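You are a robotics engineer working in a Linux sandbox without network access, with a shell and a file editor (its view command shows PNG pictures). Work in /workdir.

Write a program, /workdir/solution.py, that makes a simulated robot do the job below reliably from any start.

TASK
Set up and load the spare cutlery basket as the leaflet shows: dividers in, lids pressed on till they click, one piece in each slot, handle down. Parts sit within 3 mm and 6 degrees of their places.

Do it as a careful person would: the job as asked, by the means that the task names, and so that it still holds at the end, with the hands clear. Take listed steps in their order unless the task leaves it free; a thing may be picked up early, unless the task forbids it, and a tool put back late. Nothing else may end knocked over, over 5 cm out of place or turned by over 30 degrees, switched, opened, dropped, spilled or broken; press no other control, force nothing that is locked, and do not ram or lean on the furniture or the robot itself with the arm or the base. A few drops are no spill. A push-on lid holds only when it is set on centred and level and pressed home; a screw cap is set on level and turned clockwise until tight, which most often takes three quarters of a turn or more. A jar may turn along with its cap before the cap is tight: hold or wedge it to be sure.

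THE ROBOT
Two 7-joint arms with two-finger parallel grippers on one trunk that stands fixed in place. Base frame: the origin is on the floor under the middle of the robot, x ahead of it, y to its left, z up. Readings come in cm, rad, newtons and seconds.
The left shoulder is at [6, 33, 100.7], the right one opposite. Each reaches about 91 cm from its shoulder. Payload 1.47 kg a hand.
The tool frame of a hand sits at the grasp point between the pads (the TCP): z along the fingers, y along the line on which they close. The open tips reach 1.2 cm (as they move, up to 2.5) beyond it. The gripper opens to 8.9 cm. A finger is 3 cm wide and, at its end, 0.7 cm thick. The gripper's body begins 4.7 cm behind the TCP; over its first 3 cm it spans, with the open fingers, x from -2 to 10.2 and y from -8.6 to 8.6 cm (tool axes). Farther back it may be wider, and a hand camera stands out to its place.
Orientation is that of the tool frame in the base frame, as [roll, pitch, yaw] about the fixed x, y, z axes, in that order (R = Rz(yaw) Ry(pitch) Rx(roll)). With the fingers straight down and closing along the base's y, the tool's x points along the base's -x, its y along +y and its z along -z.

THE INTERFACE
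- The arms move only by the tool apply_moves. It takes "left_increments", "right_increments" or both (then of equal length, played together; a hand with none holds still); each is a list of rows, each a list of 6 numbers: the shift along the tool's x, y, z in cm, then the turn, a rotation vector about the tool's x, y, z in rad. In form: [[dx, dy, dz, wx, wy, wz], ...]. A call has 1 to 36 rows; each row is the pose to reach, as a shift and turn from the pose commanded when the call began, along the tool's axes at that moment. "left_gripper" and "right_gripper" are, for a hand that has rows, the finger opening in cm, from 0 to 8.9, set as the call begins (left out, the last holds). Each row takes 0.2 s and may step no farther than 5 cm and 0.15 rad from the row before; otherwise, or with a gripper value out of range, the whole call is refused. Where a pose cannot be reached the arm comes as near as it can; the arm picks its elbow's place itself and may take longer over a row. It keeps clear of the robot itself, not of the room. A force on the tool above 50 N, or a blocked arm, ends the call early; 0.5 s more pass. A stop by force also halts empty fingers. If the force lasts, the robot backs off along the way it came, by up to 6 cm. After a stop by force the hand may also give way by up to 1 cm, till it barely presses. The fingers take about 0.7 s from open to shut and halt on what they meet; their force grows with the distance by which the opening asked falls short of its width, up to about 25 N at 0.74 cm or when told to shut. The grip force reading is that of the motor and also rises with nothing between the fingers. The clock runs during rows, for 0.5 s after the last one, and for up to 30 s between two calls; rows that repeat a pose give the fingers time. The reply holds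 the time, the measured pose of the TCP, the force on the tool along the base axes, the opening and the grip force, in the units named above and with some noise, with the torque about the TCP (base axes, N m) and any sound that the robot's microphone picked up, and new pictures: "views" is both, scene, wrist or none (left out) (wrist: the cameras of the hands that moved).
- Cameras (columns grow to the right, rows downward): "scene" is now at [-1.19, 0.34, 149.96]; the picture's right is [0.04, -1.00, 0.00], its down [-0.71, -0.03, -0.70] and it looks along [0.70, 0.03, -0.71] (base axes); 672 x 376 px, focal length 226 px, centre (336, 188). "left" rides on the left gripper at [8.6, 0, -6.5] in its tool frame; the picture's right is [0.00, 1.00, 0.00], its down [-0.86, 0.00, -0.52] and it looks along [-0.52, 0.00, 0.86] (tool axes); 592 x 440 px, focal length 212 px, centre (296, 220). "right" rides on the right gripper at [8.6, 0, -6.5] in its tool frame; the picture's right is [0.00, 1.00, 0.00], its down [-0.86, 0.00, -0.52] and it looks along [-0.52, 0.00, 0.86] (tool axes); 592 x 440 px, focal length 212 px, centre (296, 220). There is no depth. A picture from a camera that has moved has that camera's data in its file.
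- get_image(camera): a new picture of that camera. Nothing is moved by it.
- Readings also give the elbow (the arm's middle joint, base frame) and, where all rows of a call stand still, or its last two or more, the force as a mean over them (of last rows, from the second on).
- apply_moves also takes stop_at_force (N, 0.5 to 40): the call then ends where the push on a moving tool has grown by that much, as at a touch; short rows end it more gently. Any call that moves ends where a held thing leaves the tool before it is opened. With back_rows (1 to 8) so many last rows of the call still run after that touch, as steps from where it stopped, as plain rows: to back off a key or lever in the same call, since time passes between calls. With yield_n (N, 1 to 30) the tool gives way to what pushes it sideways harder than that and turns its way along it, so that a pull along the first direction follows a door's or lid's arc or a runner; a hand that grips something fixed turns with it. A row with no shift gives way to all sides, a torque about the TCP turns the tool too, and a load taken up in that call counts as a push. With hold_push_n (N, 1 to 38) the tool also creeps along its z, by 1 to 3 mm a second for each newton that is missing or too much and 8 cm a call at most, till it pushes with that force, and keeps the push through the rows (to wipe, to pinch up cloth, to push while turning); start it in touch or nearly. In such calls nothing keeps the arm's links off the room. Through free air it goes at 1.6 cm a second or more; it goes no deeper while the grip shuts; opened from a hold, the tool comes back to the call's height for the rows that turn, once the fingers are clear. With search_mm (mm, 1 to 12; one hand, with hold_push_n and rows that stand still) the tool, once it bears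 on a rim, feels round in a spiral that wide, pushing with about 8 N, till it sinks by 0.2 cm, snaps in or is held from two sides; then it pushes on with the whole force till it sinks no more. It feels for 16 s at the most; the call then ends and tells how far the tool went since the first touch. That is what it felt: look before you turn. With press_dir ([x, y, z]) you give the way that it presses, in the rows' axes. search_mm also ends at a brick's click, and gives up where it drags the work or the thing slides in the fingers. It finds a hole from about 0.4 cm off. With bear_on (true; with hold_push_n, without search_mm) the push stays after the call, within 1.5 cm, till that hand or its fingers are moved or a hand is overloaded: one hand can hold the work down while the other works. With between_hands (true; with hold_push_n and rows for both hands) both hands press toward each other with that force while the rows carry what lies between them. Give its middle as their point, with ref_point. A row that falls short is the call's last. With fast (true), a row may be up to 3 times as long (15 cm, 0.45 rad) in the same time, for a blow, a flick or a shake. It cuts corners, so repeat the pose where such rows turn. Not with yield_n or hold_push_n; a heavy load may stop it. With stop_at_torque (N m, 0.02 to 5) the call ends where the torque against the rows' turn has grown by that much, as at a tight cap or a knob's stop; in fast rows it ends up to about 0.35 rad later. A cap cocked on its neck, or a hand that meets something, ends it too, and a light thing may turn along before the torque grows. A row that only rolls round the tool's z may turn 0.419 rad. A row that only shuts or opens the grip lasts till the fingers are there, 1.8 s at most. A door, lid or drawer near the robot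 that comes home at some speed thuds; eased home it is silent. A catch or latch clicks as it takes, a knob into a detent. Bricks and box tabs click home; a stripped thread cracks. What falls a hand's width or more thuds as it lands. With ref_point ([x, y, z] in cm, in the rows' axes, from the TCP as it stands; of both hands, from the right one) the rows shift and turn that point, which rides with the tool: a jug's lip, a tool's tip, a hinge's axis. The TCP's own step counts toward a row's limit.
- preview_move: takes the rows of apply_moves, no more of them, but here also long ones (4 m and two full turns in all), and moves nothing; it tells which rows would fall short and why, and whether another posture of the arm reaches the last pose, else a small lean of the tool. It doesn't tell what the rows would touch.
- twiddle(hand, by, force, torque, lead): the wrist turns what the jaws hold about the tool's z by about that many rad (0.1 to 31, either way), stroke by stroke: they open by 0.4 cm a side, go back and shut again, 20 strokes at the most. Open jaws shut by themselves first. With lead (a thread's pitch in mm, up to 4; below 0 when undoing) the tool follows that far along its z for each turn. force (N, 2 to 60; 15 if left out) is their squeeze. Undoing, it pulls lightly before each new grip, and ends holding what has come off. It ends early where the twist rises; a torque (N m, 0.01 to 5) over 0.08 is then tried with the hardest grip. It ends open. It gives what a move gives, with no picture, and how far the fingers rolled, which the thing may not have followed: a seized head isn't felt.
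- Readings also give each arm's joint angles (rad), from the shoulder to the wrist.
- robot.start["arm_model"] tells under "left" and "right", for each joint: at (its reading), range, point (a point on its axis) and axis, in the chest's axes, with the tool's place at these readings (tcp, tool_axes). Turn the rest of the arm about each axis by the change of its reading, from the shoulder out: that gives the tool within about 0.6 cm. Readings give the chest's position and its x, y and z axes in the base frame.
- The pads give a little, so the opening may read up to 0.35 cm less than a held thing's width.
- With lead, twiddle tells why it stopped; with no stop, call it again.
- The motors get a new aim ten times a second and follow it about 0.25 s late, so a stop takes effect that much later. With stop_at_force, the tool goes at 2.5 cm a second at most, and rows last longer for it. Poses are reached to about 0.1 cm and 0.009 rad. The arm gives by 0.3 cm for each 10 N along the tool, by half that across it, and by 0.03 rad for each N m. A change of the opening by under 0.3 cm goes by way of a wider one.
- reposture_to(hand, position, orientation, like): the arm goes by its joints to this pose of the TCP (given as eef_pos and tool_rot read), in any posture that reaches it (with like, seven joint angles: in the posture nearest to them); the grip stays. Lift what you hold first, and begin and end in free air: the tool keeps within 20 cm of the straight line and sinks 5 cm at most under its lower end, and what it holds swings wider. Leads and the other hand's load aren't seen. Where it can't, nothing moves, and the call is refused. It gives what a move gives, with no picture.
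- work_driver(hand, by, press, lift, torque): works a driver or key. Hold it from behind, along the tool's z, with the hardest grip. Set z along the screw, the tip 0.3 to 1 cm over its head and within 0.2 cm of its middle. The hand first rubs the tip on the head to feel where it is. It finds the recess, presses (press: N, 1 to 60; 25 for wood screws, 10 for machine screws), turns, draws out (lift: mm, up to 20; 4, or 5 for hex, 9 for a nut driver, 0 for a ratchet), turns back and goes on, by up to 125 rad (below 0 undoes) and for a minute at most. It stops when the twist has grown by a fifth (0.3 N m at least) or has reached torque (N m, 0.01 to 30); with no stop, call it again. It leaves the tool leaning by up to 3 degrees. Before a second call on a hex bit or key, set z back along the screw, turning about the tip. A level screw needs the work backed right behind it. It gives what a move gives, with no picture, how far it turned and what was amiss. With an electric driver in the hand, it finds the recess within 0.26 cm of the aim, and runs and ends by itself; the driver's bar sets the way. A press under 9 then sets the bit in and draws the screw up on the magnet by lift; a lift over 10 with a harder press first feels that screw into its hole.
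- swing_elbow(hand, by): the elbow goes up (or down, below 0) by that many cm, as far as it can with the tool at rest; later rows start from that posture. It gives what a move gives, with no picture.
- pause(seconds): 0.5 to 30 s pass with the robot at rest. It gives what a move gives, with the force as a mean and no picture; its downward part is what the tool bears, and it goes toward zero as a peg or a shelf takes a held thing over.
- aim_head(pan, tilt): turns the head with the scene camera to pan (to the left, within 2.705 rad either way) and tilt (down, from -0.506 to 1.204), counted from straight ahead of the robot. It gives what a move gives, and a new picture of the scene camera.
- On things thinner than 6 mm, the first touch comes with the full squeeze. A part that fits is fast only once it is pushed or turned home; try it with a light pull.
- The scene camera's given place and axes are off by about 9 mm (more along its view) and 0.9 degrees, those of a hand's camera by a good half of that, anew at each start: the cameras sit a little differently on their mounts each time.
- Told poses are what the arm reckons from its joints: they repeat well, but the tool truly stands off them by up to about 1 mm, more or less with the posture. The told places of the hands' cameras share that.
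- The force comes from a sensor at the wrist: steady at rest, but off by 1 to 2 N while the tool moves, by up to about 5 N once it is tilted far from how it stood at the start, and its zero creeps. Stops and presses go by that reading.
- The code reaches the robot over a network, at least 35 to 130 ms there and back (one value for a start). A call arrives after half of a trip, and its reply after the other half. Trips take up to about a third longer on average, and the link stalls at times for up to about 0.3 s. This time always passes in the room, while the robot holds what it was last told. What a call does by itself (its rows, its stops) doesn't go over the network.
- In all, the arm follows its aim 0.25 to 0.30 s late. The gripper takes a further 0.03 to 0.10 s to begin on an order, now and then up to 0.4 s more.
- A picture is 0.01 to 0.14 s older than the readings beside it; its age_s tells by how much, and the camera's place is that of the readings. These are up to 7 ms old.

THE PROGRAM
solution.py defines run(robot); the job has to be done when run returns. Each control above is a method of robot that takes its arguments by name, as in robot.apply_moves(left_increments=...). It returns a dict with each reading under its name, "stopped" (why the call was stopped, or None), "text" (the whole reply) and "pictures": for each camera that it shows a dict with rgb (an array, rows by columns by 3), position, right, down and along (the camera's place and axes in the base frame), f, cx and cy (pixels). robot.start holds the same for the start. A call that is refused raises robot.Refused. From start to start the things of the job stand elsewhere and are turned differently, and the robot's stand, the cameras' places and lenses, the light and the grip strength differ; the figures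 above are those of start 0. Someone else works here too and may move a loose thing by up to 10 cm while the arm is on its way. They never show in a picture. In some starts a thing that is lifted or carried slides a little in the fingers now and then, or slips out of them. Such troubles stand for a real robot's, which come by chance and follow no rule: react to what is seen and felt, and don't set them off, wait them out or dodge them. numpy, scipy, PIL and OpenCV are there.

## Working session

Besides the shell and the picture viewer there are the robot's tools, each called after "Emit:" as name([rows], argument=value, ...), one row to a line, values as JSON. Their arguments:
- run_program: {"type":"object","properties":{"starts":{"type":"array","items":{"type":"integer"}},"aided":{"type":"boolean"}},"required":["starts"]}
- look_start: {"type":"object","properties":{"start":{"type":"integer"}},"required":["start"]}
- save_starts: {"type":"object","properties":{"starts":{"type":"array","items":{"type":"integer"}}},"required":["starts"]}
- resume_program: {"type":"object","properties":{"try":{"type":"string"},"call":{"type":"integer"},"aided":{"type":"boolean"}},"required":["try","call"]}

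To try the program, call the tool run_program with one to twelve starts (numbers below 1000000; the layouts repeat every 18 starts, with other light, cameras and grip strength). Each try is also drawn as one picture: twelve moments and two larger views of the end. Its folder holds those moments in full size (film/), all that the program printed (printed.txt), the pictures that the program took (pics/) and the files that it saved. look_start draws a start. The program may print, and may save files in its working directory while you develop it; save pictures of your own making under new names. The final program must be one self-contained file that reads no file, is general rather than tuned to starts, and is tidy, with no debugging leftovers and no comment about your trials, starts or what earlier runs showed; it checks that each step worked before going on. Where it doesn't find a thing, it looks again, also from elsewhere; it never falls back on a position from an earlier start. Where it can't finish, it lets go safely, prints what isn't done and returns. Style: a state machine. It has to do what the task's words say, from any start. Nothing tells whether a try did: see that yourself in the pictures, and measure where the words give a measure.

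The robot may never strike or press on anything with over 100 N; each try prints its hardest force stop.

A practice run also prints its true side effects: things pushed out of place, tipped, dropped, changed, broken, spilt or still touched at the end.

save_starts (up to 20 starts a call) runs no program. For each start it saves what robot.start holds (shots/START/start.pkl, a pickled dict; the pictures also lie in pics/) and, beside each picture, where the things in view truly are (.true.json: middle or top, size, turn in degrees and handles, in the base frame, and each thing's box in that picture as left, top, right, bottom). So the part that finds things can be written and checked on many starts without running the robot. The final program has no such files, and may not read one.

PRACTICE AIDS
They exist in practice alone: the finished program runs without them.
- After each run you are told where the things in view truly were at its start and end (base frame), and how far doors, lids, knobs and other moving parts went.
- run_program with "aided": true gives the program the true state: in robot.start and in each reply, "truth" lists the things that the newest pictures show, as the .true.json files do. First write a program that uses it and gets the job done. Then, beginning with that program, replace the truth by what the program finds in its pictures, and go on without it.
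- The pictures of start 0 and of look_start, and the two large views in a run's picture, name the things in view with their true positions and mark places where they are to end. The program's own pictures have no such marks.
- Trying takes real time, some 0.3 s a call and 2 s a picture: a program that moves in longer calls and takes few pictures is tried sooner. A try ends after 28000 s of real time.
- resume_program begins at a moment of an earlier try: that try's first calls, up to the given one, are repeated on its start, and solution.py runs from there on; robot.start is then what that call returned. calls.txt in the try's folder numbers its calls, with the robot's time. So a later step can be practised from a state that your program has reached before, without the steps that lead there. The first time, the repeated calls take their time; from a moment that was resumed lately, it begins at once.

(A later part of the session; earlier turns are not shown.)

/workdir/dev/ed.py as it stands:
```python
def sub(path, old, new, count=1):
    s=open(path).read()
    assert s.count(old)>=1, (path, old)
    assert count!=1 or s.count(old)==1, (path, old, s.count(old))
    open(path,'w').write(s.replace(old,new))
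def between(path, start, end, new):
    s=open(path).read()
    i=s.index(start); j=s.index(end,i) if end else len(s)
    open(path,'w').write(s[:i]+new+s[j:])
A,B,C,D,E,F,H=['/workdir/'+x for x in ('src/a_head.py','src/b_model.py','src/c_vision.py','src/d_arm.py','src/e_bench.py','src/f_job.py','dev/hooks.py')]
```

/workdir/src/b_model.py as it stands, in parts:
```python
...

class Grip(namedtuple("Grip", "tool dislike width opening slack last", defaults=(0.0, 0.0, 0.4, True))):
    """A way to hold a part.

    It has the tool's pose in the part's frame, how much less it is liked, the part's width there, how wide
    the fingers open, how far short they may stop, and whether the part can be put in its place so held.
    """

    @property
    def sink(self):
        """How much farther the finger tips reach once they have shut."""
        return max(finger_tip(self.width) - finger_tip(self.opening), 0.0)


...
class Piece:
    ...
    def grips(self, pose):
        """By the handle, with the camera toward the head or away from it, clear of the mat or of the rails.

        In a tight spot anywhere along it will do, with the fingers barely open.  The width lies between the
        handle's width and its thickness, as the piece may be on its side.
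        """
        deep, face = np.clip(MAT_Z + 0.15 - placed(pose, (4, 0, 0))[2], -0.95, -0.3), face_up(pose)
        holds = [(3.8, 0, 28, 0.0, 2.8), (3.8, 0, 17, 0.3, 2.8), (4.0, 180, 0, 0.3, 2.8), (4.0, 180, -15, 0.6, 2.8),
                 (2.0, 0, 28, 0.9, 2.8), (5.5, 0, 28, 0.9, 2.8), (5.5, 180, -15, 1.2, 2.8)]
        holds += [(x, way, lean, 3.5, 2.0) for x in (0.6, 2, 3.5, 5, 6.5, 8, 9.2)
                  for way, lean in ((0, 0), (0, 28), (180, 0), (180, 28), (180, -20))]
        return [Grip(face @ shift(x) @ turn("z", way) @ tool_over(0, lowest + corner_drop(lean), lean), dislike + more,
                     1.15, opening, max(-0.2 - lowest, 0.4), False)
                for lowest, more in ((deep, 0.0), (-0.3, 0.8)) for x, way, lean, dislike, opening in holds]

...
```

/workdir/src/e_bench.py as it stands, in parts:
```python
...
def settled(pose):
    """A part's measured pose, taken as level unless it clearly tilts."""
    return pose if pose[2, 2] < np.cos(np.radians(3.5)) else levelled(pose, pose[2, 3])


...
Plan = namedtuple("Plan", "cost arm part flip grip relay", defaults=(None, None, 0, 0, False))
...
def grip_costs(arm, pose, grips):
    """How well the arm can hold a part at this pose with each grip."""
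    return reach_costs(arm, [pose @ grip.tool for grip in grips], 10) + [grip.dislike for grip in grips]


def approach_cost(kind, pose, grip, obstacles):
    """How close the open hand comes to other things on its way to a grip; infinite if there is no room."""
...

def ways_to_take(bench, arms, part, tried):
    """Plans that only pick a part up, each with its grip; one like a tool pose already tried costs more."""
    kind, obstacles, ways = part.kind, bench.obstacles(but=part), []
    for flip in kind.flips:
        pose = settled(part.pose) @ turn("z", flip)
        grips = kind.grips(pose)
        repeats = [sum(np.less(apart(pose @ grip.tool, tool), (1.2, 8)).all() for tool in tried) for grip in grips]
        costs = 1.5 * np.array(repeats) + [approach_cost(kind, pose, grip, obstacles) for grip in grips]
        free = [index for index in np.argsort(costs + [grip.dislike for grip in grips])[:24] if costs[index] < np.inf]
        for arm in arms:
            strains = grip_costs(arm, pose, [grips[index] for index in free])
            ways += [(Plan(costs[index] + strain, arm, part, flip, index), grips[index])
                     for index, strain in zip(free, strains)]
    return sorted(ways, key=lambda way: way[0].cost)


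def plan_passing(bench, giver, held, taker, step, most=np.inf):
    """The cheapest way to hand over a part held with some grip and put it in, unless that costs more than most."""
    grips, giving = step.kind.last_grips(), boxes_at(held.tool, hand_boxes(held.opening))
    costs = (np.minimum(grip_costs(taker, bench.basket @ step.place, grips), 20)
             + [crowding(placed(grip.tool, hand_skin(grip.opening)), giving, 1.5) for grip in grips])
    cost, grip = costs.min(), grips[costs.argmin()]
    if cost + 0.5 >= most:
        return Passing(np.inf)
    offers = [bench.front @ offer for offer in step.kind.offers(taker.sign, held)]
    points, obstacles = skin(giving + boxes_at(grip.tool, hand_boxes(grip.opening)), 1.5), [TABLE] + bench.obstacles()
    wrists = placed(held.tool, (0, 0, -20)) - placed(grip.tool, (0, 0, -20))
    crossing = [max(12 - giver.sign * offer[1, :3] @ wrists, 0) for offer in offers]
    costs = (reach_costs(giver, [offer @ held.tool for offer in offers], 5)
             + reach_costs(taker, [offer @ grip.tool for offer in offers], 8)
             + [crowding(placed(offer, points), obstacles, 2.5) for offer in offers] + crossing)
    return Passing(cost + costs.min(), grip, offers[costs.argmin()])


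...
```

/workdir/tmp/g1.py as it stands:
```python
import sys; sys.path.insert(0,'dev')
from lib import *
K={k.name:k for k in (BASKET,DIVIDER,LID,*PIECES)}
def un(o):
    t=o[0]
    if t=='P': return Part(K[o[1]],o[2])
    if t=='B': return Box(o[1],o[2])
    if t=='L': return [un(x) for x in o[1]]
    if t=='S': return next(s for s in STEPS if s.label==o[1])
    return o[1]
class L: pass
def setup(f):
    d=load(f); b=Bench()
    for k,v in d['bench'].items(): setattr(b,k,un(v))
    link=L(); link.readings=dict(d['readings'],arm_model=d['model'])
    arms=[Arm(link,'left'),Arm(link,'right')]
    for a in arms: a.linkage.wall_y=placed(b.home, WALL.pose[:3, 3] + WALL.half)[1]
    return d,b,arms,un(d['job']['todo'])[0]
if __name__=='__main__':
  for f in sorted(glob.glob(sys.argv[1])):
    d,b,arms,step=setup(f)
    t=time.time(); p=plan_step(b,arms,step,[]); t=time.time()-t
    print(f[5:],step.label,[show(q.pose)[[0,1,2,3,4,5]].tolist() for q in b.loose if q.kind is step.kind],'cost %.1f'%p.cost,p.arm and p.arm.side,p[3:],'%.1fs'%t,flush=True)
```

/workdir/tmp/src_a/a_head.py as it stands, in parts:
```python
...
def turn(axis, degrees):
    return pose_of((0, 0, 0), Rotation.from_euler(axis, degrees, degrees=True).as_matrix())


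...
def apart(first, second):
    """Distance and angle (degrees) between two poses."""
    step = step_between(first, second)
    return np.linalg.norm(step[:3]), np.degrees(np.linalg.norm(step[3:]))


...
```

```bash
cd /workdir && export OMP_NUM_THREADS=1 && cat > tmp/e39.py <<'EOF'
import sys; sys.path.insert(0,'dev')
from ed import *
between(E,'def ways_to_take(','def plan_passing(','''def ways_to_take(bench, arms, part, tried):
    """Plans that only pick a part up, each with its grip; one like a tool pose already tried costs more."""
    def hindrance(grip):
        repeats = sum(np.less(apart(pose @ grip.tool, tool), (1.2, 8)).all() for tool in tried)
        return approach_cost(kind, pose, grip, obstacles) + 1.5 * repeats

    kind, obstacles, ways = part.kind, bench.obstacles(but=part), []
    for flip in kind.flips:
        pose = settled(part.pose) @ turn("z", flip)
        grips = kind.grips(pose)
        costs = [hindrance(grip) if grip.dislike < MAKESHIFT else np.inf for grip in grips]
        if min(costs) >= 1.5:
            costs = [hindrance(grip) for grip in grips]
        free = np.flatnonzero(np.isfinite(costs))
        for arm in arms:
            strains = grip_costs(arm, pose, [grips[index] for index in free])
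            ways += [(Plan(costs[index] + strain, arm, part, flip, index), grips[index])
                     for index, strain in zip(free, strains)]
    return sorted(ways, key=lambda way: way[0].cost)


''')
sub(B,'''holds += [(x, way, lean, 3.5, 2.0) for x''','''holds += [(x, way, lean, MAKESHIFT, 2.0) for x''')
sub(B,'''class Grip(namedtuple(''','''# The dislike of a grip that is weighed only where the better ones are hindered.
MAKESHIFT = 3.5


class Grip(namedtuple(''')
EOF
python3 tmp/e39.py; for f in 200/state_0347 202/state_0927 203/state_0724 209/state_0452; do python3 tmp/g1.py "runs/022_start${f}_drag*" | cut -c1-250; done; python3 tmp/g1.py 'runs/022_start201/state_0[2-4]*choose*' | cut -c1-250;  awk 'length>120' src/*.py; python3 dev/build.py; cat tmp/fk3.py; cat dev/build.py
```

```text
022_start200/state_0347_drag.pkl dinner fork 2 [[53.86, 5.88, 76.2, -0.0, -0.01, 177.05]] cost 6.8 right (0, np.int64(27), np.False_) 3.8s
022_start202/state_0927_drag.pkl coffee spoon 3 [[68.5, -17.57, 76.2, -0.0, 0.0, 84.2]] cost 14.0 right (0, np.int64(8), np.True_) 5.4s
022_start203/state_0724_drag.pkl coffee spoon 3 [[56.6, -16.34, 75.37, -0.0, -0.0, -90.15]] cost 9.8 right (0, np.int64(14), np.False_) 6.9s
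022_start209/state_0452_drag.pkl soup spoon 3 [[50.15, -13.83, 75.37, -0.0, 0.0, -143.91]] cost 7.6 left (0, np.int64(15), np.False_) 4.0s
022_start201/state_0205_choose.pkl dinner fork 1 [[53.3, 30.87, 76.2, 0.0, 0.01, 0.81], [53.33, 26.53, 76.19, 0.01, 0.0, 0.38], [53.3, 22.18, 76.19, 0.01, 0.0, -0.01]] cost 3.6 left (0, np.int64(1), np.False_) 0.8s
022_start201/state_0237_choose.pkl dinner fork 2 [[53.33, 26.53, 76.19, 0.01, 0.0, 0.38], [53.3, 22.18, 76.19, 0.01, 0.0, -0.01]] cost 3.7 left (0, np.int64(1), np.False_) 0.9s
022_start201/state_0268_choose.pkl dinner fork 3 [[53.3, 22.18, 76.19, 0.01, 0.0, -0.01]] cost 3.8 left (0, np.int64(1), np.False_) 0.9s
022_start201/state_0294_choose.pkl dinner fork 3 [[53.36, 22.18, 76.19, 0.01, 0.0, 0.07]] cost 3.6 left (0, np.int64(1), np.False_) 0.9s
022_start201/state_0328_choose.pkl soup spoon 1 [[53.36, 17.29, 76.2, -0.01, -0.0, 0.26], [53.37, 12.19, 76.19, -0.01, 0.0, -0.08], [53.36, 7.1, 76.19, -0.0, -0.0, 0.02]] cost 3.6 left (0, np.int64(1), np.False_) 0.9s
022_start201/state_0354_choose.pkl soup spoon 1 [[51.28, 19.09, 76.19, -0.0, 0.01, -6.25], [53.35, 12.19, 76.19, -0.01, 0.0, -0.12], [53.34, 7.07, 76.19, -0.0, 0.0, 0.0]] cost 4.7 right (0, np.int64(4), np.False_) 0.8s
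022_start201/state_0389_choose.pkl soup spoon 2 [[53.35, 12.19, 76.19, -0.01, 0.0, -0.12], [53.34, 7.07, 76.19, -0.0, 0.0, 0.0]] cost 3.6 right (0, np.int64(0), np.False_) 1.0s
022_start201/state_0417_choose.pkl soup spoon 2 [[53.37, 7.11, 76.2, -0.0, 0.0, -0.17], [49.83, -8.05, 76.2, -0.0, 0.01, 104.48]] cost 3.7 right (0, np.int64(0), np.False_) 1.0s
022_start201/state_0451_choose.pkl soup spoon 3 [[49.83, -8.05, 76.2, -0.0, 0.01, 104.48]] cost 4.5 left (0, np.int64(6), np.False_) 1.1s
022_start201/state_0485_choose.pkl cake fork 1 [[53.43, -28.77, 76.19, -0.0, 0.08, 0.49], [53.39, -33.08, 76.19, 0.0, 0.0, 0.19], [53.42, -37.5, 76.2, 0.0, 0.0, -0.31]] cost 4.5 right (0, np.int64(1), np.False_) 0.9s
2058 lines
import sys; sys.path.insert(0,'dev')
import fake, lib
from lib import *
G=lib.__dict__
G['STEPS']=[s for s in STEPS if s.label in ('divider 1','lid 2', 'lid 3', 'soup spoon 1', 'cake fork 1')]
fake.simulate(53,-0.5,1)
import sys,glob
text=''.join(open(f).read() for f in sorted(glob.glob('/workdir/src/*.py')))
if len(sys.argv)>1:
    text+=open('/workdir/dev/hooks.py').read()+'\nSTOP = '+(sys.argv[2] if len(sys.argv)>2 else 'None')+'\nDROP = '+(sys.argv[3] if len(sys.argv)>3 else 'None')+'\n'
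if len(sys.argv)>4: text+=open(sys.argv[4]).read()
open('/workdir/solution.py','w').write(text)
compile(text,'solution.py','exec'); print(text.count('\n'),'lines')
```

```bash
cd /workdir && export OMP_NUM_THREADS=1 && time REAL=1 timeout 570 python3 tmp/fk3.py 2>&1 | tail -20
```

```text
The basket is set up and loaded.
(53, -0.5, 1) t 400 calls 164 cpu 35 worst 0.3 l0(3.0) l0(3.1) r0(3.1) l5(5.9) l0(0.4) r0(3.7)
real	0m35.300s
user	0m35.086s
sys	0m0.456s
```

```bash
cd /workdir && python3 dev/build.py dev None None && rm -rf tmp/src_023 && cp -r src tmp/src_023 && df -h /workdir | tail -1
```

```text
2236 lines
/dev/vda        252G   12G   70G  15% /
```

Emit:
run_program(starts=[84,85,86,87,88,89,90,91,92,93,94,95])

```text
start 84: the program ran to its end; ended at 1596 s after 805 calls; force stops 0; side effects: none; picture: runs/023_start84/film.png
truly, at the start (base frame, cm): basket divider middle [48.0, 4.7, 78.4], turned -90.0 degrees; basket divider middle [48.0, -0.5, 78.4], turned -90.0 degrees; basket divider middle [48.0, -5.7, 78.4], turned -90.0 degrees; dinner fork middle [63.3, 41.0, 76.2], turned -90.0 degrees; dinner fork middle [63.3, 36.6, 76.2], turned -90.0 degrees; dinner fork middle [63.3, 32.2, 76.2], turned -90.0 degrees; soup spoon middle [63.0, 27.4, 76.1], turned -90.0 degrees; soup spoon middle [63.0, 22.3, 76.1], turned -90.0 degrees; soup spoon middle [63.0, 17.2, 76.1], turned -90.0 degrees; cake fork middle [61.1, -18.8, 76.2], turned -90.0 degrees; cake fork middle [61.1, -23.2, 76.2], turned -90.0 degrees; cake fork middle [61.1, -27.6, 76.2], turned -90.0 degrees; coffee spoon middle [60.9, -32.1, 76.2], turned -90.0 degrees; coffee spoon middle [60.9, -36.5, 76.2], turned -90.0 degrees; coffee spoon middle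 [60.9, -40.9, 76.2], turned -90.0 degrees; slotted lid middle [44.0, 44.9, 75.8], turned 46.0 degrees
truly, at the end (base frame, cm): dinner fork middle [67.7, 6.6, 85.0], turned 87.0 degrees; dinner fork middle [61.1, 6.8, 85.0], turned -90.0 degrees; dinner fork middle [64.4, 6.7, 85.0], turned -90.0 degrees; soup spoon middle [67.8, 0.7, 84.7], turned -90.0 degrees; soup spoon middle [64.5, 0.7, 84.7], turned -89.0 degrees; soup spoon middle [61.3, 0.6, 84.7], turned -90.0 degrees; cake fork middle [49.4, 2.2, 75.2], turned 174.0 degrees; cake fork middle [64.4, -5.4, 82.8], turned -90.0 degrees; cake fork middle [67.7, -5.4, 82.8], turned -93.0 degrees; coffee spoon middle [60.9, -32.1, 76.2], turned -90.0 degrees; coffee spoon middle [60.9, -36.5, 76.2], turned -90.0 degrees; coffee spoon middle [60.9, -40.9, 76.2], turned -90.0 degrees; slotted lid middle [64.4, 6.7, 83.7], turned -90.0 degrees; slotted lid middle [64.4, 0.7, 83.7], turned -90.0 degrees; slotted lid middle [64.3, -5.3, 83.7], turned 90.0 degrees; slotted lid middle [64.3, -11.3, 83.7], turned -90.0 degrees
193 hand_over dinner fork 1: the part slipped out of the fingers
277 insert_piece dinner fork 2: the part slipped out of the fingers
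502 insert_piece cake fork 1: the handle does not go into its slot
522 hand_over cake fork 1: the part slipped out of the fingers
630 choose cake fork 2: no loose cake fork is to be seen
703 choose cake fork 3: no loose cake fork is to be seen
717 choose cake fork 3: no loose cake fork is to be seen
731 choose cake fork 3: no loose cake fork is to be seen
745 choose cake fork 3: no loose cake fork is to be seen
760 choose cake fork 3: no loose cake fork is to be seen
774 choose cake fork 3: no loose cake fork is to be seen
788 choose cake fork 3: no loose cake fork is to be seen
803 choose cake fork 3: no loose cake fork is to be seen
803 finish Not done: cake fork 3, coffee spoon 1, coffee spoon 2, coffee spoon 3

start 85: the program ran to its end; ended at 1097 s after 570 calls; force stops 0; side effects: none; picture: runs/023_start85/film.png
truly, at the start (base frame, cm): basket divider middle [43.0, 4.7, 78.4], turned -90.0 degrees; basket divider middle [43.0, -0.5, 78.4], turned -90.0 degrees; basket divider middle [43.0, -5.7, 78.4], turned -90.0 degrees; dinner fork middle [58.3, 41.0, 76.2], turned -90.0 degrees; dinner fork middle [58.3, 36.6, 76.2], turned -90.0 degrees; dinner fork middle [58.3, 32.2, 76.2], turned -90.0 degrees; soup spoon middle [58.0, 27.4, 76.1], turned -90.0 degrees; soup spoon middle [58.0, 22.3, 76.1], turned -90.0 degrees; soup spoon middle [58.0, 17.2, 76.1], turned -90.0 degrees; cake fork middle [56.1, -18.8, 76.2], turned -90.0 degrees; cake fork middle [56.1, -23.2, 76.2], turned -90.0 degrees; cake fork middle [56.1, -27.6, 76.2], turned -90.0 degrees; coffee spoon middle [55.9, -32.1, 76.2], turned -90.0 degrees; coffee spoon middle [55.9, -36.5, 76.2], turned -90.0 degrees; coffee spoon middle [55.9, -40.9, 76.2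], turned -90.0 degrees; slotted lid middle [40.5, 35.0, 75.9], turned 3.0 degrees
truly, at the end (base frame, cm): basket divider middle [59.3, 3.5, 78.8], turned -90.0 degrees; basket divider middle [59.5, -2.5, 78.8], turned -90.0 degrees; basket divider middle [59.5, -8.5, 78.8], turned -90.0 degrees; dinner fork middle [62.6, 6.5, 85.0], turned -90.0 degrees; dinner fork middle [59.4, 6.5, 85.0], turned -90.0 degrees; dinner fork middle [56.0, 6.5, 85.0], turned -90.0 degrees; soup spoon middle [62.8, 0.5, 84.7], turned -90.0 degrees; soup spoon middle [59.5, 0.5, 84.7], turned -90.0 degrees; soup spoon middle [56.3, 0.5, 84.7], turned -90.0 degrees; cake fork middle [62.6, -5.5, 82.8], turned -90.0 degrees; cake fork middle [59.4, -5.6, 82.8], turned -91.0 degrees; cake fork middle [56.1, -5.5, 82.8], turned -90.0 degrees; coffee spoon middle [62.7, -11.5, 82.6], turned -90.0 degrees; coffee spoon middle [59.5, -11.5, 82.6], turned -90.0 degrees; coffee spoon middle [56.2, -11.5, 82.6], turned -90.0 degrees; slotted lid middle [59.4, 6.5, 83.7], turned 90.0 degrees
568 finish The basket is set up and loaded.

start 86: the program ran to its end; ended at 1178 s after 589 calls; force stops 0; side effects: none; picture: runs/023_start86/film.png
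truly, at the start (base frame, cm): basket divider middle [48.0, 9.7, 78.4], turned -90.0 degrees; basket divider middle [48.0, 4.5, 78.4], turned -90.0 degrees; basket divider middle [48.0, -0.7, 78.4], turned -90.0 degrees; dinner fork middle [63.3, 46.0, 76.2], turned -90.0 degrees; dinner fork middle [63.3, 41.6, 76.2], turned -90.0 degrees; dinner fork middle [63.3, 37.2, 76.2], turned -90.0 degrees; soup spoon middle [63.0, 32.4, 76.1], turned -90.0 degrees; soup spoon middle [63.0, 27.3, 76.1], turned -90.0 degrees; soup spoon middle [63.0, 22.2, 76.1], turned -90.0 degrees; cake fork middle [61.1, -13.8, 76.2], turned -90.0 degrees; cake fork middle [61.1, -18.2, 76.2], turned -90.0 degrees; cake fork middle [61.1, -22.6, 76.2], turned -90.0 degrees; coffee spoon middle [60.9, -27.1, 76.2], turned -90.0 degrees; coffee spoon middle [60.9, -31.5, 76.2], turned -90.0 degrees; coffee spoon middle [60.9, -35.9, 76.2], turned -90.0 degrees; slotted lid middle [43.0, 43.2, 75.9], turned 157.0 degrees
truly, at the end (base frame, cm): basket divider middle [64.6, 9.0, 78.8], turned -90.0 degrees; basket divider middle [64.6, 2.9, 78.8], turned -90.0 degrees; basket divider middle [64.6, -3.1, 78.8], turned -90.0 degrees; dinner fork middle [67.7, 11.8, 85.0], turned -90.0 degrees; dinner fork middle [64.6, 11.9, 85.0], turned -90.0 degrees; dinner fork middle [61.2, 12.0, 85.0], turned -91.0 degrees; soup spoon middle [68.0, 6.0, 84.7], turned -90.0 degrees; soup spoon middle [64.7, 5.9, 84.7], turned -90.0 degrees; soup spoon middle [61.4, 5.9, 84.7], turned -90.0 degrees; cake fork middle [67.8, -0.2, 82.8], turned -89.0 degrees; cake fork middle [64.5, -0.1, 82.8], turned -90.0 degrees; cake fork middle [61.3, -0.1, 82.8], turned -90.0 degrees; coffee spoon middle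 [67.8, -6.2, 82.6], turned -90.0 degrees; coffee spoon middle [64.5, -6.2, 82.6], turned -90.0 degrees; coffee spoon middle [61.1, -6.1, 82.6], turned -89.0 degrees; slotted lid middle [64.5, 11.9, 83.7], turned -90.0 degrees
587 finish The basket is set up and loaded.

start 87: the program ran to its end; ended at 1296 s after 660 calls; force stops 0; side effects: none; picture: runs/023_start87/film.png
truly, at the start (base frame, cm): basket divider middle [63.0, -0.3, 78.4], turned -90.0 degrees; basket divider middle [63.0, -5.5, 78.4], turned -90.0 degrees; basket divider middle [63.0, -10.7, 78.4], turned -90.0 degrees; dinner fork middle [78.3, 36.0, 76.2], turned -90.0 degrees; dinner fork middle [78.3, 31.6, 76.2], turned -90.0 degrees; dinner fork middle [78.3, 27.2, 76.2], turned -90.0 degrees; soup spoon middle [78.0, 22.4, 76.1], turned -90.0 degrees; soup spoon middle [78.0, 17.3, 76.1], turned -90.0 degrees; soup spoon middle [78.0, 12.2, 76.1], turned -90.0 degrees; cake fork middle [76.1, -23.8, 76.2], turned -90.0 degrees; cake fork middle [76.1, -28.2, 76.2], turned -90.0 degrees; cake fork middle [76.1, -32.6, 76.2], turned -90.0 degrees; coffee spoon middle [75.9, -37.1, 76.2], turned -90.0 degrees; coffee spoon middle [75.9, -41.5, 76.2], turned -90.0 degrees; coffee spoon middle [75.9, -45.9, 76.2], turned -90.0 degrees; slotted lid middle [56.4, 31.9, 75.9], turned 176.0 degrees
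truly, at the end (base frame, cm): basket divider middle [79.4, -6.6, 78.8], turned -91.0 degrees; basket divider middle [79.3, -12.6, 78.8], turned -91.0 degrees; dinner fork middle [82.8, 2.2, 85.0], turned -92.0 degrees; dinner fork middle [79.4, 2.4, 85.0], turned -91.0 degrees; dinner fork middle [76.2, 2.4, 85.0], turned -91.0 degrees; soup spoon middle [83.0, -3.7, 84.7], turned -91.0 degrees; soup spoon middle [79.6, -3.6, 84.7], turned -91.0 degrees; soup spoon middle [76.4, -3.7, 84.7], turned -91.0 degrees; cake fork middle [79.3, -9.7, 82.8], turned -91.0 degrees; cake fork middle [75.9, -9.7, 82.8], turned -91.0 degrees; coffee spoon middle [82.5, -15.8, 82.6], turned -90.0 degrees; coffee spoon middle [75.9, -15.5, 82.6], turned -92.0 degrees; slotted lid middle [79.5, 2.3, 83.7], turned -91.0 degrees; slotted lid middle [79.4, -3.7, 83.8], turned 89.0 degrees; slotted lid middle [79.3, -9.7, 83.7], turned -91.0 degrees; slotted lid middle [79.2, -15.7, 83.7], turned 89.0 degrees
659 finish The basket is set up and loaded.

start 88: the program ran to its end; ended at 1412 s after 704 calls; force stops 0; side effects: none; picture: runs/023_start88/film.png
truly, at the start (base frame, cm): basket divider middle [48.0, -0.3, 78.4], turned -90.0 degrees; basket divider middle [48.0, -5.5, 78.4], turned -90.0 degrees; basket divider middle [48.0, -10.7, 78.4], turned -90.0 degrees; dinner fork middle [63.3, 36.0, 76.2], turned -90.0 degrees; dinner fork middle [63.3, 31.6, 76.2], turned -90.0 degrees; dinner fork middle [63.3, 27.2, 76.2], turned -90.0 degrees; soup spoon middle [63.0, 22.4, 76.1], turned -90.0 degrees; soup spoon middle [63.0, 17.3, 76.1], turned -90.0 degrees; soup spoon middle [63.0, 12.2, 76.1], turned -90.0 degrees; cake fork middle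 [61.1, -23.8, 76.2], turned -90.0 degrees; cake fork middle [61.1, -28.2, 76.2], turned -90.0 degrees; cake fork middle [61.1, -32.6, 76.2], turned -90.0 degrees; coffee spoon middle [60.9, -37.1, 76.2], turned -90.0 degrees; coffee spoon middle [60.9, -41.5, 76.2], turned -90.0 degrees; coffee spoon middle [60.9, -45.9, 76.2], turned -90.0 degrees; slotted lid middle [46.0, 33.1, 75.9], turned 0.0 degrees
truly, at the end (base frame, cm): basket divider middle [64.3, -1.3, 78.8], turned -90.0 degrees; basket divider middle [64.5, -7.3, 78.8], turned -90.0 degrees; basket divider middle [64.5, -13.3, 78.8], turned -90.0 degrees; dinner fork middle [61.0, 1.7, 85.0], turned -88.0 degrees; dinner fork middle [67.6, 1.8, 85.0], turned -90.0 degrees; dinner fork middle [64.4, 1.7, 85.0], turned -92.0 degrees; soup spoon middle [67.9, -4.3, 84.7], turned -90.0 degrees; soup spoon middle [64.5, -4.4, 84.7], turned -93.0 degrees; soup spoon middle [61.2, -4.3, 84.7], turned -95.0 degrees; cake fork middle [67.8, -10.4, 82.8], turned -90.0 degrees; cake fork middle [64.4, -10.3, 82.8], turned -90.0 degrees; cake fork middle [61.0, -10.3, 82.8], turned -90.0 degrees; coffee spoon middle [67.7, -16.4, 82.6], turned -88.0 degrees; coffee spoon middle [64.4, -16.2, 82.6], turned -90.0 degrees; coffee spoon middle [61.1, -16.3, 82.6], turned -85.0 degrees; slotted lid middle [64.4, 1.7, 83.7], turned -90.0 degrees
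195 hand_over dinner fork 1: the part slipped out of the fingers
286 pick dinner fork 3: the fingers did not get hold of the dinner fork
312 pick dinner fork 3: the fingers did not get hold of the dinner fork
337 pick dinner fork 3: the dinner fork is not where it was
615 insert_piece coffee spoon 1: reposture_to was refused: it found no way there; nothing moved
701 finish The basket is set up and loaded.

start 89: the program ran to its end; ended at 1290 s after 645 calls; force stops 0; side effects: none; picture: runs/023_start89/film.png
truly, at the start (base frame, cm): basket divider middle [63.0, 9.7, 78.4], turned -90.0 degrees; basket divider middle [63.0, 4.5, 78.4], turned -90.0 degrees; basket divider middle [63.0, -0.7, 78.4], turned -90.0 degrees; dinner fork middle [78.3, 46.0, 76.2], turned -90.0 degrees; dinner fork middle [78.3, 41.6, 76.2], turned -90.0 degrees; dinner fork middle [78.3, 37.2, 76.2], turned -90.0 degrees; soup spoon middle [78.0, 32.4, 76.1], turned -90.0 degrees; soup spoon middle [78.0, 27.3, 76.1], turned -90.0 degrees; soup spoon middle [78.0, 22.2, 76.1], turned -90.0 degrees; cake fork middle [76.1, -13.8, 76.2], turned -90.0 degrees; cake fork middle [76.1, -18.2, 76.2], turned -90.0 degrees; cake fork middle [76.1, -22.6, 76.2], turned -90.0 degrees; coffee spoon middle [75.9, -27.1, 76.2], turned -90.0 degrees; coffee spoon middle [75.9, -31.5, 76.2], turned -90.0 degrees; coffee spoon middle [75.9, -35.9, 76.2], turned -90.0 degrees; slotted lid middle [59.2, 41.7, 75.9], turned -48.0 degrees
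truly, at the end (base frame, cm): basket divider middle [79.5, 8.7, 78.8], turned -90.0 degrees; basket divider middle [79.5, 2.7, 78.8], turned -90.0 degrees; basket divider middle [79.5, -3.3, 78.8], turned -90.0 degrees; dinner fork middle [82.7, 11.6, 85.0], turned -90.0 degrees; dinner fork middle [79.4, 11.6, 85.0], turned -90.0 degrees; dinner fork middle [76.1, 11.6, 85.0], turned -90.0 degrees; soup spoon middle [82.9, 5.7, 84.7], turned -90.0 degrees; soup spoon middle [79.7, 5.7, 84.7], turned -90.0 degrees; soup spoon middle [76.4, 5.6, 84.7], turned -90.0 degrees; cake fork middle [82.8, -0.4, 82.8], turned -90.0 degrees; cake fork middle [79.4, -0.4, 82.8], turned -90.0 degrees; cake fork middle [76.1, -0.4, 82.8], turned -89.0 degrees; coffee spoon middle [82.7, -6.2, 82.6], turned -90.0 degrees; coffee spoon middle [79.4, -6.3, 82.6], turned -90.0 degrees; coffee spoon middle [76.2, -6.3, 82.6], turned -89.0 degrees; slotted lid middle [79.4, 11.7, 83.7], turned -90.0 degrees
643 finish The basket is set up and loaded.

start 90: the program ran to its end; ended at 1460 s after 738 calls; force stops 0; side effects: none; picture: runs/023_start90/film.png
truly, at the start (base frame, cm): basket divider middle [63.0, -0.3, 78.4], turned -90.0 degrees; basket divider middle [63.0, -5.5, 78.4], turned -90.0 degrees; basket divider middle [63.0, -10.7, 78.4], turned -90.0 degrees; dinner fork middle [78.3, 36.0, 76.2], turned -90.0 degrees; dinner fork middle [78.3, 31.6, 76.2], turned -90.0 degrees; dinner fork middle [78.3, 27.2, 76.2], turned -90.0 degrees; soup spoon middle [78.0, 22.4, 76.1], turned -90.0 degrees; soup spoon middle [78.0, 17.3, 76.1], turned -90.0 degrees; soup spoon middle [78.0, 12.2, 76.1], turned -90.0 degrees; cake fork middle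 [76.1, -23.8, 76.2], turned -90.0 degrees; cake fork middle [76.1, -28.2, 76.2], turned -90.0 degrees; cake fork middle [76.1, -32.6, 76.2], turned -90.0 degrees; coffee spoon middle [75.9, -37.1, 76.2], turned -90.0 degrees; coffee spoon middle [75.9, -41.5, 76.2], turned -90.0 degrees; coffee spoon middle [75.9, -45.9, 76.2], turned -90.0 degrees; slotted lid middle [60.2, 40.5, 75.7], turned -130.0 degrees
truly, at the end (base frame, cm): basket divider middle [79.6, -1.2, 78.8], turned -90.0 degrees; basket divider middle [79.6, -7.2, 78.8], turned -90.0 degrees; basket divider middle [79.5, -13.2, 78.8], turned -90.0 degrees; dinner fork middle [82.7, 1.8, 85.0], turned -90.0 degrees; dinner fork middle [79.4, 1.8, 85.0], turned -90.0 degrees; dinner fork middle [76.1, 1.8, 85.0], turned -90.0 degrees; soup spoon middle [82.9, -4.3, 84.7], turned -91.0 degrees; soup spoon middle [79.7, -4.2, 84.7], turned -90.0 degrees; soup spoon middle [76.3, -4.2, 84.7], turned -90.0 degrees; cake fork middle [79.4, -10.3, 82.8], turned -90.0 degrees; cake fork middle [76.1, -10.3, 82.8], turned -92.0 degrees; coffee spoon middle [79.4, -16.2, 82.6], turned -90.0 degrees; coffee spoon middle [76.2, -16.2, 82.6], turned -91.0 degrees; coffee spoon middle [82.8, -16.2, 82.6], turned -90.0 degrees; slotted lid middle [79.5, 1.7, 83.7], turned -90.0 degrees; slotted lid middle [79.5, -4.3, 83.7], turned -90.0 degrees
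159 set_lid lid 3: the part slipped out of the fingers
560 lay_down coffee spoon 1: the part slipped out of the fingers
691 hand_over coffee spoon 3: the part slipped out of the fingers
737 finish The basket is set up and loaded.

start 91: the program ran to its end; ended at 1169 s after 606 calls; force stops 0; side effects: none; picture: runs/023_start91/film.png
truly, at the start (base frame, cm): basket divider middle [53.0, 4.7, 78.4], turned -90.0 degrees; basket divider middle [53.0, -0.5, 78.4], turned -90.0 degrees; basket divider middle [53.0, -5.7, 78.4], turned -90.0 degrees; dinner fork middle [68.3, 41.0, 76.2], turned -90.0 degrees; dinner fork middle [68.3, 36.6, 76.2], turned -90.0 degrees; dinner fork middle [68.3, 32.2, 76.2], turned -90.0 degrees; soup spoon middle [68.0, 27.4, 76.1], turned -90.0 degrees; soup spoon middle [68.0, 22.3, 76.1], turned -90.0 degrees; soup spoon middle [68.0, 17.2, 76.1], turned -90.0 degrees; cake fork middle [66.1, -18.8, 76.2], turned -90.0 degrees; cake fork middle [66.1, -23.2, 76.2], turned -90.0 degrees; cake fork middle [66.1, -27.6, 76.2], turned -90.0 degrees; coffee spoon middle [65.9, -32.1, 76.2], turned -90.0 degrees; coffee spoon middle [65.9, -36.5, 76.2], turned -90.0 degrees; coffee spoon middle [65.9, -40.9, 76.2], turned -90.0 degrees; slotted lid middle [50.5, 35.0, 75.9], turned 3.0 degrees
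truly, at the end (base frame, cm): basket divider middle [69.4, 3.7, 78.8], turned -90.0 degrees; basket divider middle [69.5, -2.3, 78.8], turned -90.0 degrees; basket divider middle [69.5, -8.4, 78.8], turned -90.0 degrees; dinner fork middle [72.7, 6.7, 85.0], turned -90.0 degrees; dinner fork middle [69.4, 6.7, 85.0], turned -90.0 degrees; dinner fork middle [66.0, 6.7, 85.0], turned -93.0 degrees; soup spoon middle [72.8, 0.7, 84.7], turned -90.0 degrees; soup spoon middle [69.5, 0.7, 84.7], turned -90.0 degrees; soup spoon middle [66.3, 0.7, 84.7], turned -91.0 degrees; cake fork middle [72.7, -5.4, 82.8], turned -90.0 degrees; cake fork middle [69.5, -5.3, 82.8], turned -90.0 degrees; cake fork middle [66.2, -5.4, 82.8], turned -90.0 degrees; coffee spoon middle [72.7, -11.4, 82.6], turned -90.0 degrees; coffee spoon middle [69.5, -11.4, 82.6], turned -90.0 degrees; coffee spoon middle [66.2, -11.4, 82.6], turned -90.0 degrees; slotted lid middle [69.4, 6.7, 83.7], turned -90.0 degrees
556 pick coffee spoon 3: the part slipped out of the fingers
604 finish The basket is set up and loaded.

start 92: the program ran to its end; ended at 1090 s after 569 calls; force stops 0; side effects: none; picture: runs/023_start92/film.png
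truly, at the start (base frame, cm): basket divider middle [48.0, 9.7, 78.4], turned -90.0 degrees; basket divider middle [48.0, 4.5, 78.4], turned -90.0 degrees; basket divider middle [48.0, -0.7, 78.4], turned -90.0 degrees; dinner fork middle [63.3, 46.0, 76.2], turned -90.0 degrees; dinner fork middle [63.3, 41.6, 76.2], turned -90.0 degrees; dinner fork middle [63.3, 37.2, 76.2], turned -90.0 degrees; soup spoon middle [63.0, 32.4, 76.1], turned -90.0 degrees; soup spoon middle [63.0, 27.3, 76.1], turned -90.0 degrees; soup spoon middle [63.0, 22.2, 76.1], turned -90.0 degrees; cake fork middle [61.1, -13.8, 76.2], turned -90.0 degrees; cake fork middle [61.1, -18.2, 76.2], turned -90.0 degrees; cake fork middle [61.1, -22.6, 76.2], turned -90.0 degrees; coffee spoon middle [60.9, -27.1, 76.2], turned -90.0 degrees; coffee spoon middle [60.9, -31.5, 76.2], turned -90.0 degrees; coffee spoon middle [60.9, -35.9, 76.2], turned -90.0 degrees; slotted lid middle [45.1, 49.3, 75.9], turned 159.0 degrees
truly, at the end (base frame, cm): basket divider middle [64.5, 8.7, 78.8], turned -90.0 degrees; basket divider middle [64.4, 2.7, 78.8], turned -90.0 degrees; basket divider middle [64.5, -3.3, 78.8], turned -90.0 degrees; dinner fork middle [67.7, 11.7, 85.0], turned -90.0 degrees; dinner fork middle [64.3, 11.8, 85.0], turned -90.0 degrees; dinner fork middle [61.0, 11.8, 85.0], turned -90.0 degrees; soup spoon middle [67.9, 5.8, 84.7], turned -90.0 degrees; soup spoon middle [64.6, 5.7, 84.7], turned -91.0 degrees; soup spoon middle [61.3, 5.8, 84.7], turned -90.0 degrees; cake fork middle [67.7, -0.4, 82.8], turned -91.0 degrees; cake fork middle [64.4, -0.4, 82.8], turned -90.0 degrees; cake fork middle [61.1, -0.3, 82.8], turned -90.0 degrees; coffee spoon middle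 [67.7, -6.3, 82.6], turned -89.0 degrees; coffee spoon middle [64.5, -6.2, 82.6], turned -90.0 degrees; coffee spoon middle [61.1, -6.2, 82.6], turned -90.0 degrees; slotted lid middle [64.4, 11.7, 83.7], turned 90.0 degrees
567 finish The basket is set up and loaded.

start 93: the program ran to its end; ended at 1189 s after 629 calls; force stops 0; side effects: none; picture: runs/023_start93/film.png
truly, at the start (base frame, cm): basket divider middle [48.0, -5.3, 78.4], turned -90.0 degrees; basket divider middle [48.0, -10.5, 78.4], turned -90.0 degrees; basket divider middle [48.0, -15.7, 78.4], turned -90.0 degrees; dinner fork middle [63.3, 31.0, 76.2], turned -90.0 degrees; dinner fork middle [63.3, 26.6, 76.2], turned -90.0 degrees; dinner fork middle [63.3, 22.2, 76.2], turned -90.0 degrees; soup spoon middle [63.0, 17.4, 76.1], turned -90.0 degrees; soup spoon middle [63.0, 12.3, 76.1], turned -90.0 degrees; soup spoon middle [63.0, 7.2, 76.1], turned -90.0 degrees; cake fork middle [61.1, -28.8, 76.2], turned -90.0 degrees; cake fork middle [61.1, -33.2, 76.2], turned -90.0 degrees; cake fork middle [61.1, -37.6, 76.2], turned -90.0 degrees; coffee spoon middle [60.9, -42.1, 76.2], turned -90.0 degrees; coffee spoon middle [60.9, -46.5, 76.2], turned -90.0 degrees; coffee spoon middle [60.9, -50.9, 76.2], turned -90.0 degrees; slotted lid middle [45.5, 25.0, 75.9], turned 3.0 degrees
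truly, at the end (base frame, cm): basket divider middle [64.4, -6.4, 78.8], turned -90.0 degrees; basket divider middle [64.3, -12.3, 78.8], turned -90.0 degrees; basket divider middle [64.4, -18.3, 78.8], turned -90.0 degrees; dinner fork middle [67.6, -3.3, 85.0], turned -90.0 degrees; dinner fork middle [64.3, -3.3, 85.0], turned -90.0 degrees; dinner fork middle [61.0, -3.3, 85.0], turned -90.0 degrees; soup spoon middle [67.7, -9.3, 84.7], turned -91.0 degrees; soup spoon middle [64.5, -9.3, 84.7], turned -90.0 degrees; soup spoon middle [61.2, -9.3, 84.7], turned -94.0 degrees; cake fork middle [67.7, -15.4, 82.8], turned -90.0 degrees; cake fork middle [64.3, -15.3, 82.8], turned -90.0 degrees; cake fork middle [60.9, -15.3, 82.8], turned -90.0 degrees; coffee spoon middle [67.6, -21.3, 82.6], turned -90.0 degrees; coffee spoon middle [64.4, -21.3, 82.6], turned -90.0 degrees; coffee spoon middle [61.0, -21.4, 82.6], turned -90.0 degrees; slotted lid middle [64.3, -3.4, 83.7], turned -90.0 degrees
161 press_lid lid 3: the left arm was stopped: stopped in row 3 (left hand): the held thing left the tool; the commanded pos
626 finish The basket is set up and loaded.

start 94: the program ran to its end; ended at 1309 s after 659 calls; force stops 0; side effects: none; picture: runs/023_start94/film.png
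truly, at the start (base frame, cm): basket divider middle [63.0, -0.3, 78.4], turned -90.0 degrees; basket divider middle [63.0, -5.5, 78.4], turned -90.0 degrees; basket divider middle [63.0, -10.7, 78.4], turned -90.0 degrees; dinner fork middle [78.3, 36.0, 76.2], turned -90.0 degrees; dinner fork middle [78.3, 31.6, 76.2], turned -90.0 degrees; dinner fork middle [78.3, 27.2, 76.2], turned -90.0 degrees; soup spoon middle [78.0, 22.4, 76.1], turned -90.0 degrees; soup spoon middle [78.0, 17.3, 76.1], turned -90.0 degrees; soup spoon middle [78.0, 12.2, 76.1], turned -90.0 degrees; cake fork middle [76.1, -23.8, 76.2], turned -90.0 degrees; cake fork middle [76.1, -28.2, 76.2], turned -90.0 degrees; cake fork middle [76.1, -32.6, 76.2], turned -90.0 degrees; coffee spoon middle [75.9, -37.1, 76.2], turned -90.0 degrees; coffee spoon middle [75.9, -41.5, 76.2], turned -90.0 degrees; coffee spoon middle [75.9, -45.9, 76.2], turned -90.0 degrees; slotted lid middle [61.9, 37.8, 75.9], turned 161.0 degrees
truly, at the end (base frame, cm): basket divider middle [79.3, -0.8, 78.8], turned -90.0 degrees; basket divider middle [79.3, -6.8, 78.8], turned -90.0 degrees; basket divider middle [79.3, -12.8, 78.8], turned -91.0 degrees; dinner fork middle [82.7, 2.1, 85.0], turned -90.0 degrees; dinner fork middle [79.4, 2.3, 85.0], turned -90.0 degrees; dinner fork middle [76.1, 2.3, 85.0], turned -91.0 degrees; soup spoon middle [82.9, -3.8, 84.7], turned -90.0 degrees; soup spoon middle [79.5, -3.8, 84.7], turned -90.0 degrees; soup spoon middle [76.2, -3.9, 84.7], turned -90.0 degrees; cake fork middle [82.6, -9.8, 82.8], turned -90.0 degrees; cake fork middle [79.3, -9.8, 82.8], turned -90.0 degrees; cake fork middle [76.1, -9.8, 82.8], turned -90.0 degrees; coffee spoon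 middle [82.6, -15.9, 82.6], turned -89.0 degrees; coffee spoon middle [79.4, -15.9, 82.6], turned -90.0 degrees; coffee spoon middle [76.1, -15.7, 82.6], turned -90.0 degrees; slotted lid middle [79.4, 2.2, 83.7], turned 89.0 degrees
658 finish The basket is set up and loaded.

start 95: the program ran to its end; ended at 1329 s after 673 calls; force stops 0; side effects: none; picture: runs/023_start95/film.png
truly, at the start (base frame, cm): basket divider middle [48.0, 9.7, 78.4], turned -90.0 degrees; basket divider middle [48.0, 4.5, 78.4], turned -90.0 degrees; basket divider middle [48.0, -0.7, 78.4], turned -90.0 degrees; dinner fork middle [63.3, 46.0, 76.2], turned -90.0 degrees; dinner fork middle [63.3, 41.6, 76.2], turned -90.0 degrees; dinner fork middle [63.3, 37.2, 76.2], turned -90.0 degrees; soup spoon middle [63.0, 32.4, 76.1], turned -90.0 degrees; soup spoon middle [63.0, 27.3, 76.1], turned -90.0 degrees; soup spoon middle [63.0, 22.2, 76.1], turned -90.0 degrees; cake fork middle [61.1, -13.8, 76.2], turned -90.0 degrees; cake fork middle [61.1, -18.2, 76.2], turned -90.0 degrees; cake fork middle [61.1, -22.6, 76.2], turned -90.0 degrees; coffee spoon middle [60.9, -27.1, 76.2], turned -90.0 degrees; coffee spoon middle [60.9, -31.5, 76.2], turned -90.0 degrees; coffee spoon middle [60.9, -35.9, 76.2], turned -90.0 degrees; slotted lid middle [43.2, 48.1, 75.9], turned 180.0 degrees
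truly, at the end (base frame, cm): basket divider middle [64.4, 8.6, 78.8], turned -90.0 degrees; basket divider middle [64.4, 2.6, 78.8], turned -90.0 degrees; basket divider middle [64.4, -3.4, 78.8], turned -90.0 degrees; dinner fork middle [67.6, 11.7, 85.0], turned -90.0 degrees; dinner fork middle [61.1, 11.7, 85.0], turned 90.0 degrees; dinner fork middle [64.4, 11.7, 85.0], turned -92.0 degrees; soup spoon middle [67.9, 5.7, 84.7], turned -90.0 degrees; soup spoon middle [64.6, 5.7, 84.7], turned -90.0 degrees; soup spoon middle [61.3, 5.7, 84.7], turned -90.0 degrees; cake fork middle [67.6, -0.5, 82.8], turned -90.0 degrees; cake fork middle [64.3, -0.5, 82.8], turned -90.0 degrees; cake fork middle [61.1, -0.4, 82.8], turned -90.0 degrees; coffee spoon middle [67.8, -6.3, 82.6], turned -90.0 degrees; coffee spoon middle [64.5, -6.3, 82.6], turned -89.0 degrees; coffee spoon middle [61.1, -6.5, 82.6], turned -87.0 degrees; slotted lid middle [64.3, 11.6, 83.7], turned 90.0 degrees
109 pick lid 1: the part slipped out of the fingers
201 pick lid 4: the fingers did not get hold of the lid
294 insert_piece dinner fork 2: the part slipped out of the fingers
671 finish The basket is set up and loaded.
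```

```bash
cd /workdir && cat dev/tl.py; python3 dev/tl.py 023_start84 176 200 v | cut -c1-330; python3 dev/tl.py 023_start88 178 200 v | cut -c1-330
```

```text
"""Short timeline of a run: tl.py 018_start48 [from to]"""
import sys,re
L=open(f'/workdir/runs/{sys.argv[1]}/log.txt').read().split('\n'); a,b=(int(sys.argv[2]),int(sys.argv[3])) if len(sys.argv)>3 else (0,9999); c=0; st=''; seen=set()
for l in L:
    m=re.match(r'  (\d+) t',l) or re.search(r'\(call (\d+)',l)
    if m: c=int(m.group(1))
    if l.startswith('=='): st=l.split()[1]
    if not a<=c<=b: continue
    if l.startswith('=='):
        if st not in ('recover','find_basket','choose','inspect','search'): print(l.split(', cpu')[0]); seen=set()
    elif st in ('find_basket','inspect','calibrate','recover') and l.startswith(' '): pass
    elif re.match(r'  \d+ t',l):
        if re.search('stopped|thud|left the|leant|short',l) or len(sys.argv)>4: print(re.sub(r' q \[[^]]*\]','',l)[:130].replace('the force on the tool changed by as much as was asked','touch'))
    elif l.startswith('     T'):
        k=l.replace('basket divider','')
        if k not in seen and not ('78.8] ' in l or '78.4] -90.0 0 ' in l): print(k); seen.add(k)
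    elif 'Assembly' in l or l.startswith('  look') or (l.startswith('     loose') and ('divider' not in l or st=='search')): pass
    elif l: print(re.sub(r' +',' ',l)[:150] if 'fit' not in l else re.sub(r'moved.*at','at',re.sub(r' +',' ',l)))
  176 t369 r app 3 [56.99, -11.27, 87.95] F [-0.1, -0.1, -0.2] w 2.79
  177 t374 r app 18 [56.94, -11.29, 86.58] F [-0.3, -0.5, 1.5] w 2.79 stopped in row 18 (right hand): the force on the tool change
  178 t375 r app 1 [56.94, -11.3, 86.57] F [-0.1, -0.2, 0.2] w 4.39
  179 t376 r app 4 [56.94, -11.37, 93.59] F [-0.3, -0.3, 0.0] w 4.39
== press_lid lid 4 (call 179
 fit lid share 0.79 at [ 64.19 -11.44 82.88] [ 0.13 -0.18 -0.39]
  181 t378 r app 4 [64.84, -11.36, 90.34] F [-0.5, -0.2, 0.0] w 2.58
  182 t380 r app 3 [64.78, -11.36, 87.21] F [-0.2, -0.4, 0.2] w 2.58
  183 t384 r app 21 [64.82, -11.34, 86.36] F [-0.8, -0.8, 1.2] w 2.58 heard: snap stopped in row 21 (right hand): the force on the
  184 t386 r app 4 [60.08, -11.45, 91.53] F [-0.2, -0.2, 0.1] w 2.58
 fit lid share 0.77 at [ 64.23 -11.44 82.73] [ 0.22 -0.22 -0.15]
 plan left [53.23 41.21 76.2 0. 0. 0.08] cost 3.63 (0, np.int64(1), np.False_)
== pick dinner fork 1 (call 185
  186 t390 r rep  [34.87, -44.22, 105.29] F [-0.1, -0.3, 0.2] w 2.58
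  187 t392 l rep  [56.36, 41.17, 87.06] F [-0.3, 0.3, -0.5] w 2.58
 fit dinner fork share 0.74 at [54.07 40.98 76.15] [ 0.05 0.08 -178.52]
 fit dinner fork share 0.49 at [54.07 36.9 76.13] [ 0.09 -1.27 178.79]
 fit dinner fork share 0.65 at [54.08 32.29 76.17] [ 0.12 0.15 179.86]
 fit dinner fork share 0.74 at [63.15 41.22 76.12] [-0.04 0.05 1.56]
 match moved [-0.15 0. 0. ] [0. 0. 0.]
 fit dinner fork share 0.73 at [63.15 41.23 76.14] [-0. -0. 1.61]
  189 t394 l app 4 [56.41, 41.02, 80.98] F [-0.7, 0.4, 0.0] w 2.58
  190 t396 l app 9 [56.44, 41.05, 77.98] F [-0.8, 0.3, 0.1] w 2.58
  191 t398 l app 1 [56.44, 41.06, 77.98] F [-0.8, 0.3, 0.3] w 1.39
  192 t399 l app 5 [56.41, 41.06, 83.95] F [-0.6, 0.2, -0.7] w 1.39
== hand_over dinner fork 1 (call 192
  193 t403 l app 5 [50.43, 41.06, 93.87] F [-0.4, 0.5, -0.5] w 0.0 heard: thud stopped in row 5 (left hand): the held thing left t
dinner fork 1: the part slipped out of the fingers
  178 t382 r app 17 [57.0, -16.22, 86.38] F [-0.7, -0.4, 0.6] w 2.79 stopped in row 17 (right hand): the force on the tool changed
  179 t383 r app 1 [57.0, -16.22, 86.37] F [-0.5, 0.1, -0.2] w 4.4
  180 t384 r app 4 [57.02, -16.13, 93.46] F [-0.1, 0.3, -0.9] w 4.4
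== press_lid lid 4 (call 180
 fit lid share 0.88 at [ 64.34 -16.23 82.78] [ 0.25 -0.05 -0.23]
  182 t386 r app 4 [64.92, -16.17, 90.25] F [0.3, 0.5, -0.3] w 2.6
  183 t388 r app 3 [64.9, -16.24, 87.17] F [-0.1, 0.0, -0.8] w 2.6
  184 t392 r app 21 [64.95, -16.17, 86.45] F [-0.8, 0.2, 1.2] w 2.6 heard: snap stopped in row 19 (right hand): the force on the t
  185 t393 r app 4 [60.03, -16.19, 91.49] F [0.1, 0.4, -0.7] w 2.6
 fit lid share 0.86 at [ 64.35 -16.24 82.72] [0.26 0.35 0.21]
 plan left [53.61 35.99 76.2 0. 0.01 0.72] cost 3.57 (0, np.int64(1), np.False_)
== pick dinner fork 1 (call 186
  187 t398 r rep  [34.86, -44.3, 105.31] F [0.3, 0.2, -0.4] w 2.6
  188 t400 l rep  [56.68, 35.98, 87.01] F [0.1, 0.0, -0.9] w 2.6
 fit dinner fork share 0.74 at [54.37 35.99 76.11] [ 0.11 -0.23 -179.66]
 fit dinner fork share 0.52 at [54.44 31.39 75.64] [ 0.53 0.36 179.98]
 fit dinner fork share 0.75 at [54.4 27.22 76.16] [ 0.14 -0.45 179.7 ]
 fit dinner fork share 0.74 at [63.47 36.04 76.07] [-0.11 0.25 0.34]
 match moved [ 0. -0. 0.4] [-0. -0. -0.]
 fit dinner fork share 0.62 at [63.45 36.03 76.51] [-0. -0. 0.26]
  190 t402 l app 3 [56.8, 36.01, 81.33] F [-0.4, -0.3, -0.6] w 2.6
  191 t404 l app 9 [56.73, 36.01, 78.35] F [0.0, 0.0, -0.4] w 2.6
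  192 t405 l app 1 [56.73, 36.01, 78.35] F [-0.1, 0.0, -0.5] w 1.41
  193 t407 l app 5 [56.71, 35.99, 84.38] F [0.1, 0.3, -1.4] w 1.41
== hand_over dinner fork 1 (call 193
  194 t410 l app 6 [50.64, 35.94, 94.27] F [-0.1, -0.1, -1.5] w 1.41
  195 t412 l rep  [44.92, -11.58, 88.64] F [-0.6, -0.2, -0.6] w 0.0 heard: thud
dinner fork 1: the part slipped out of the fingers
```

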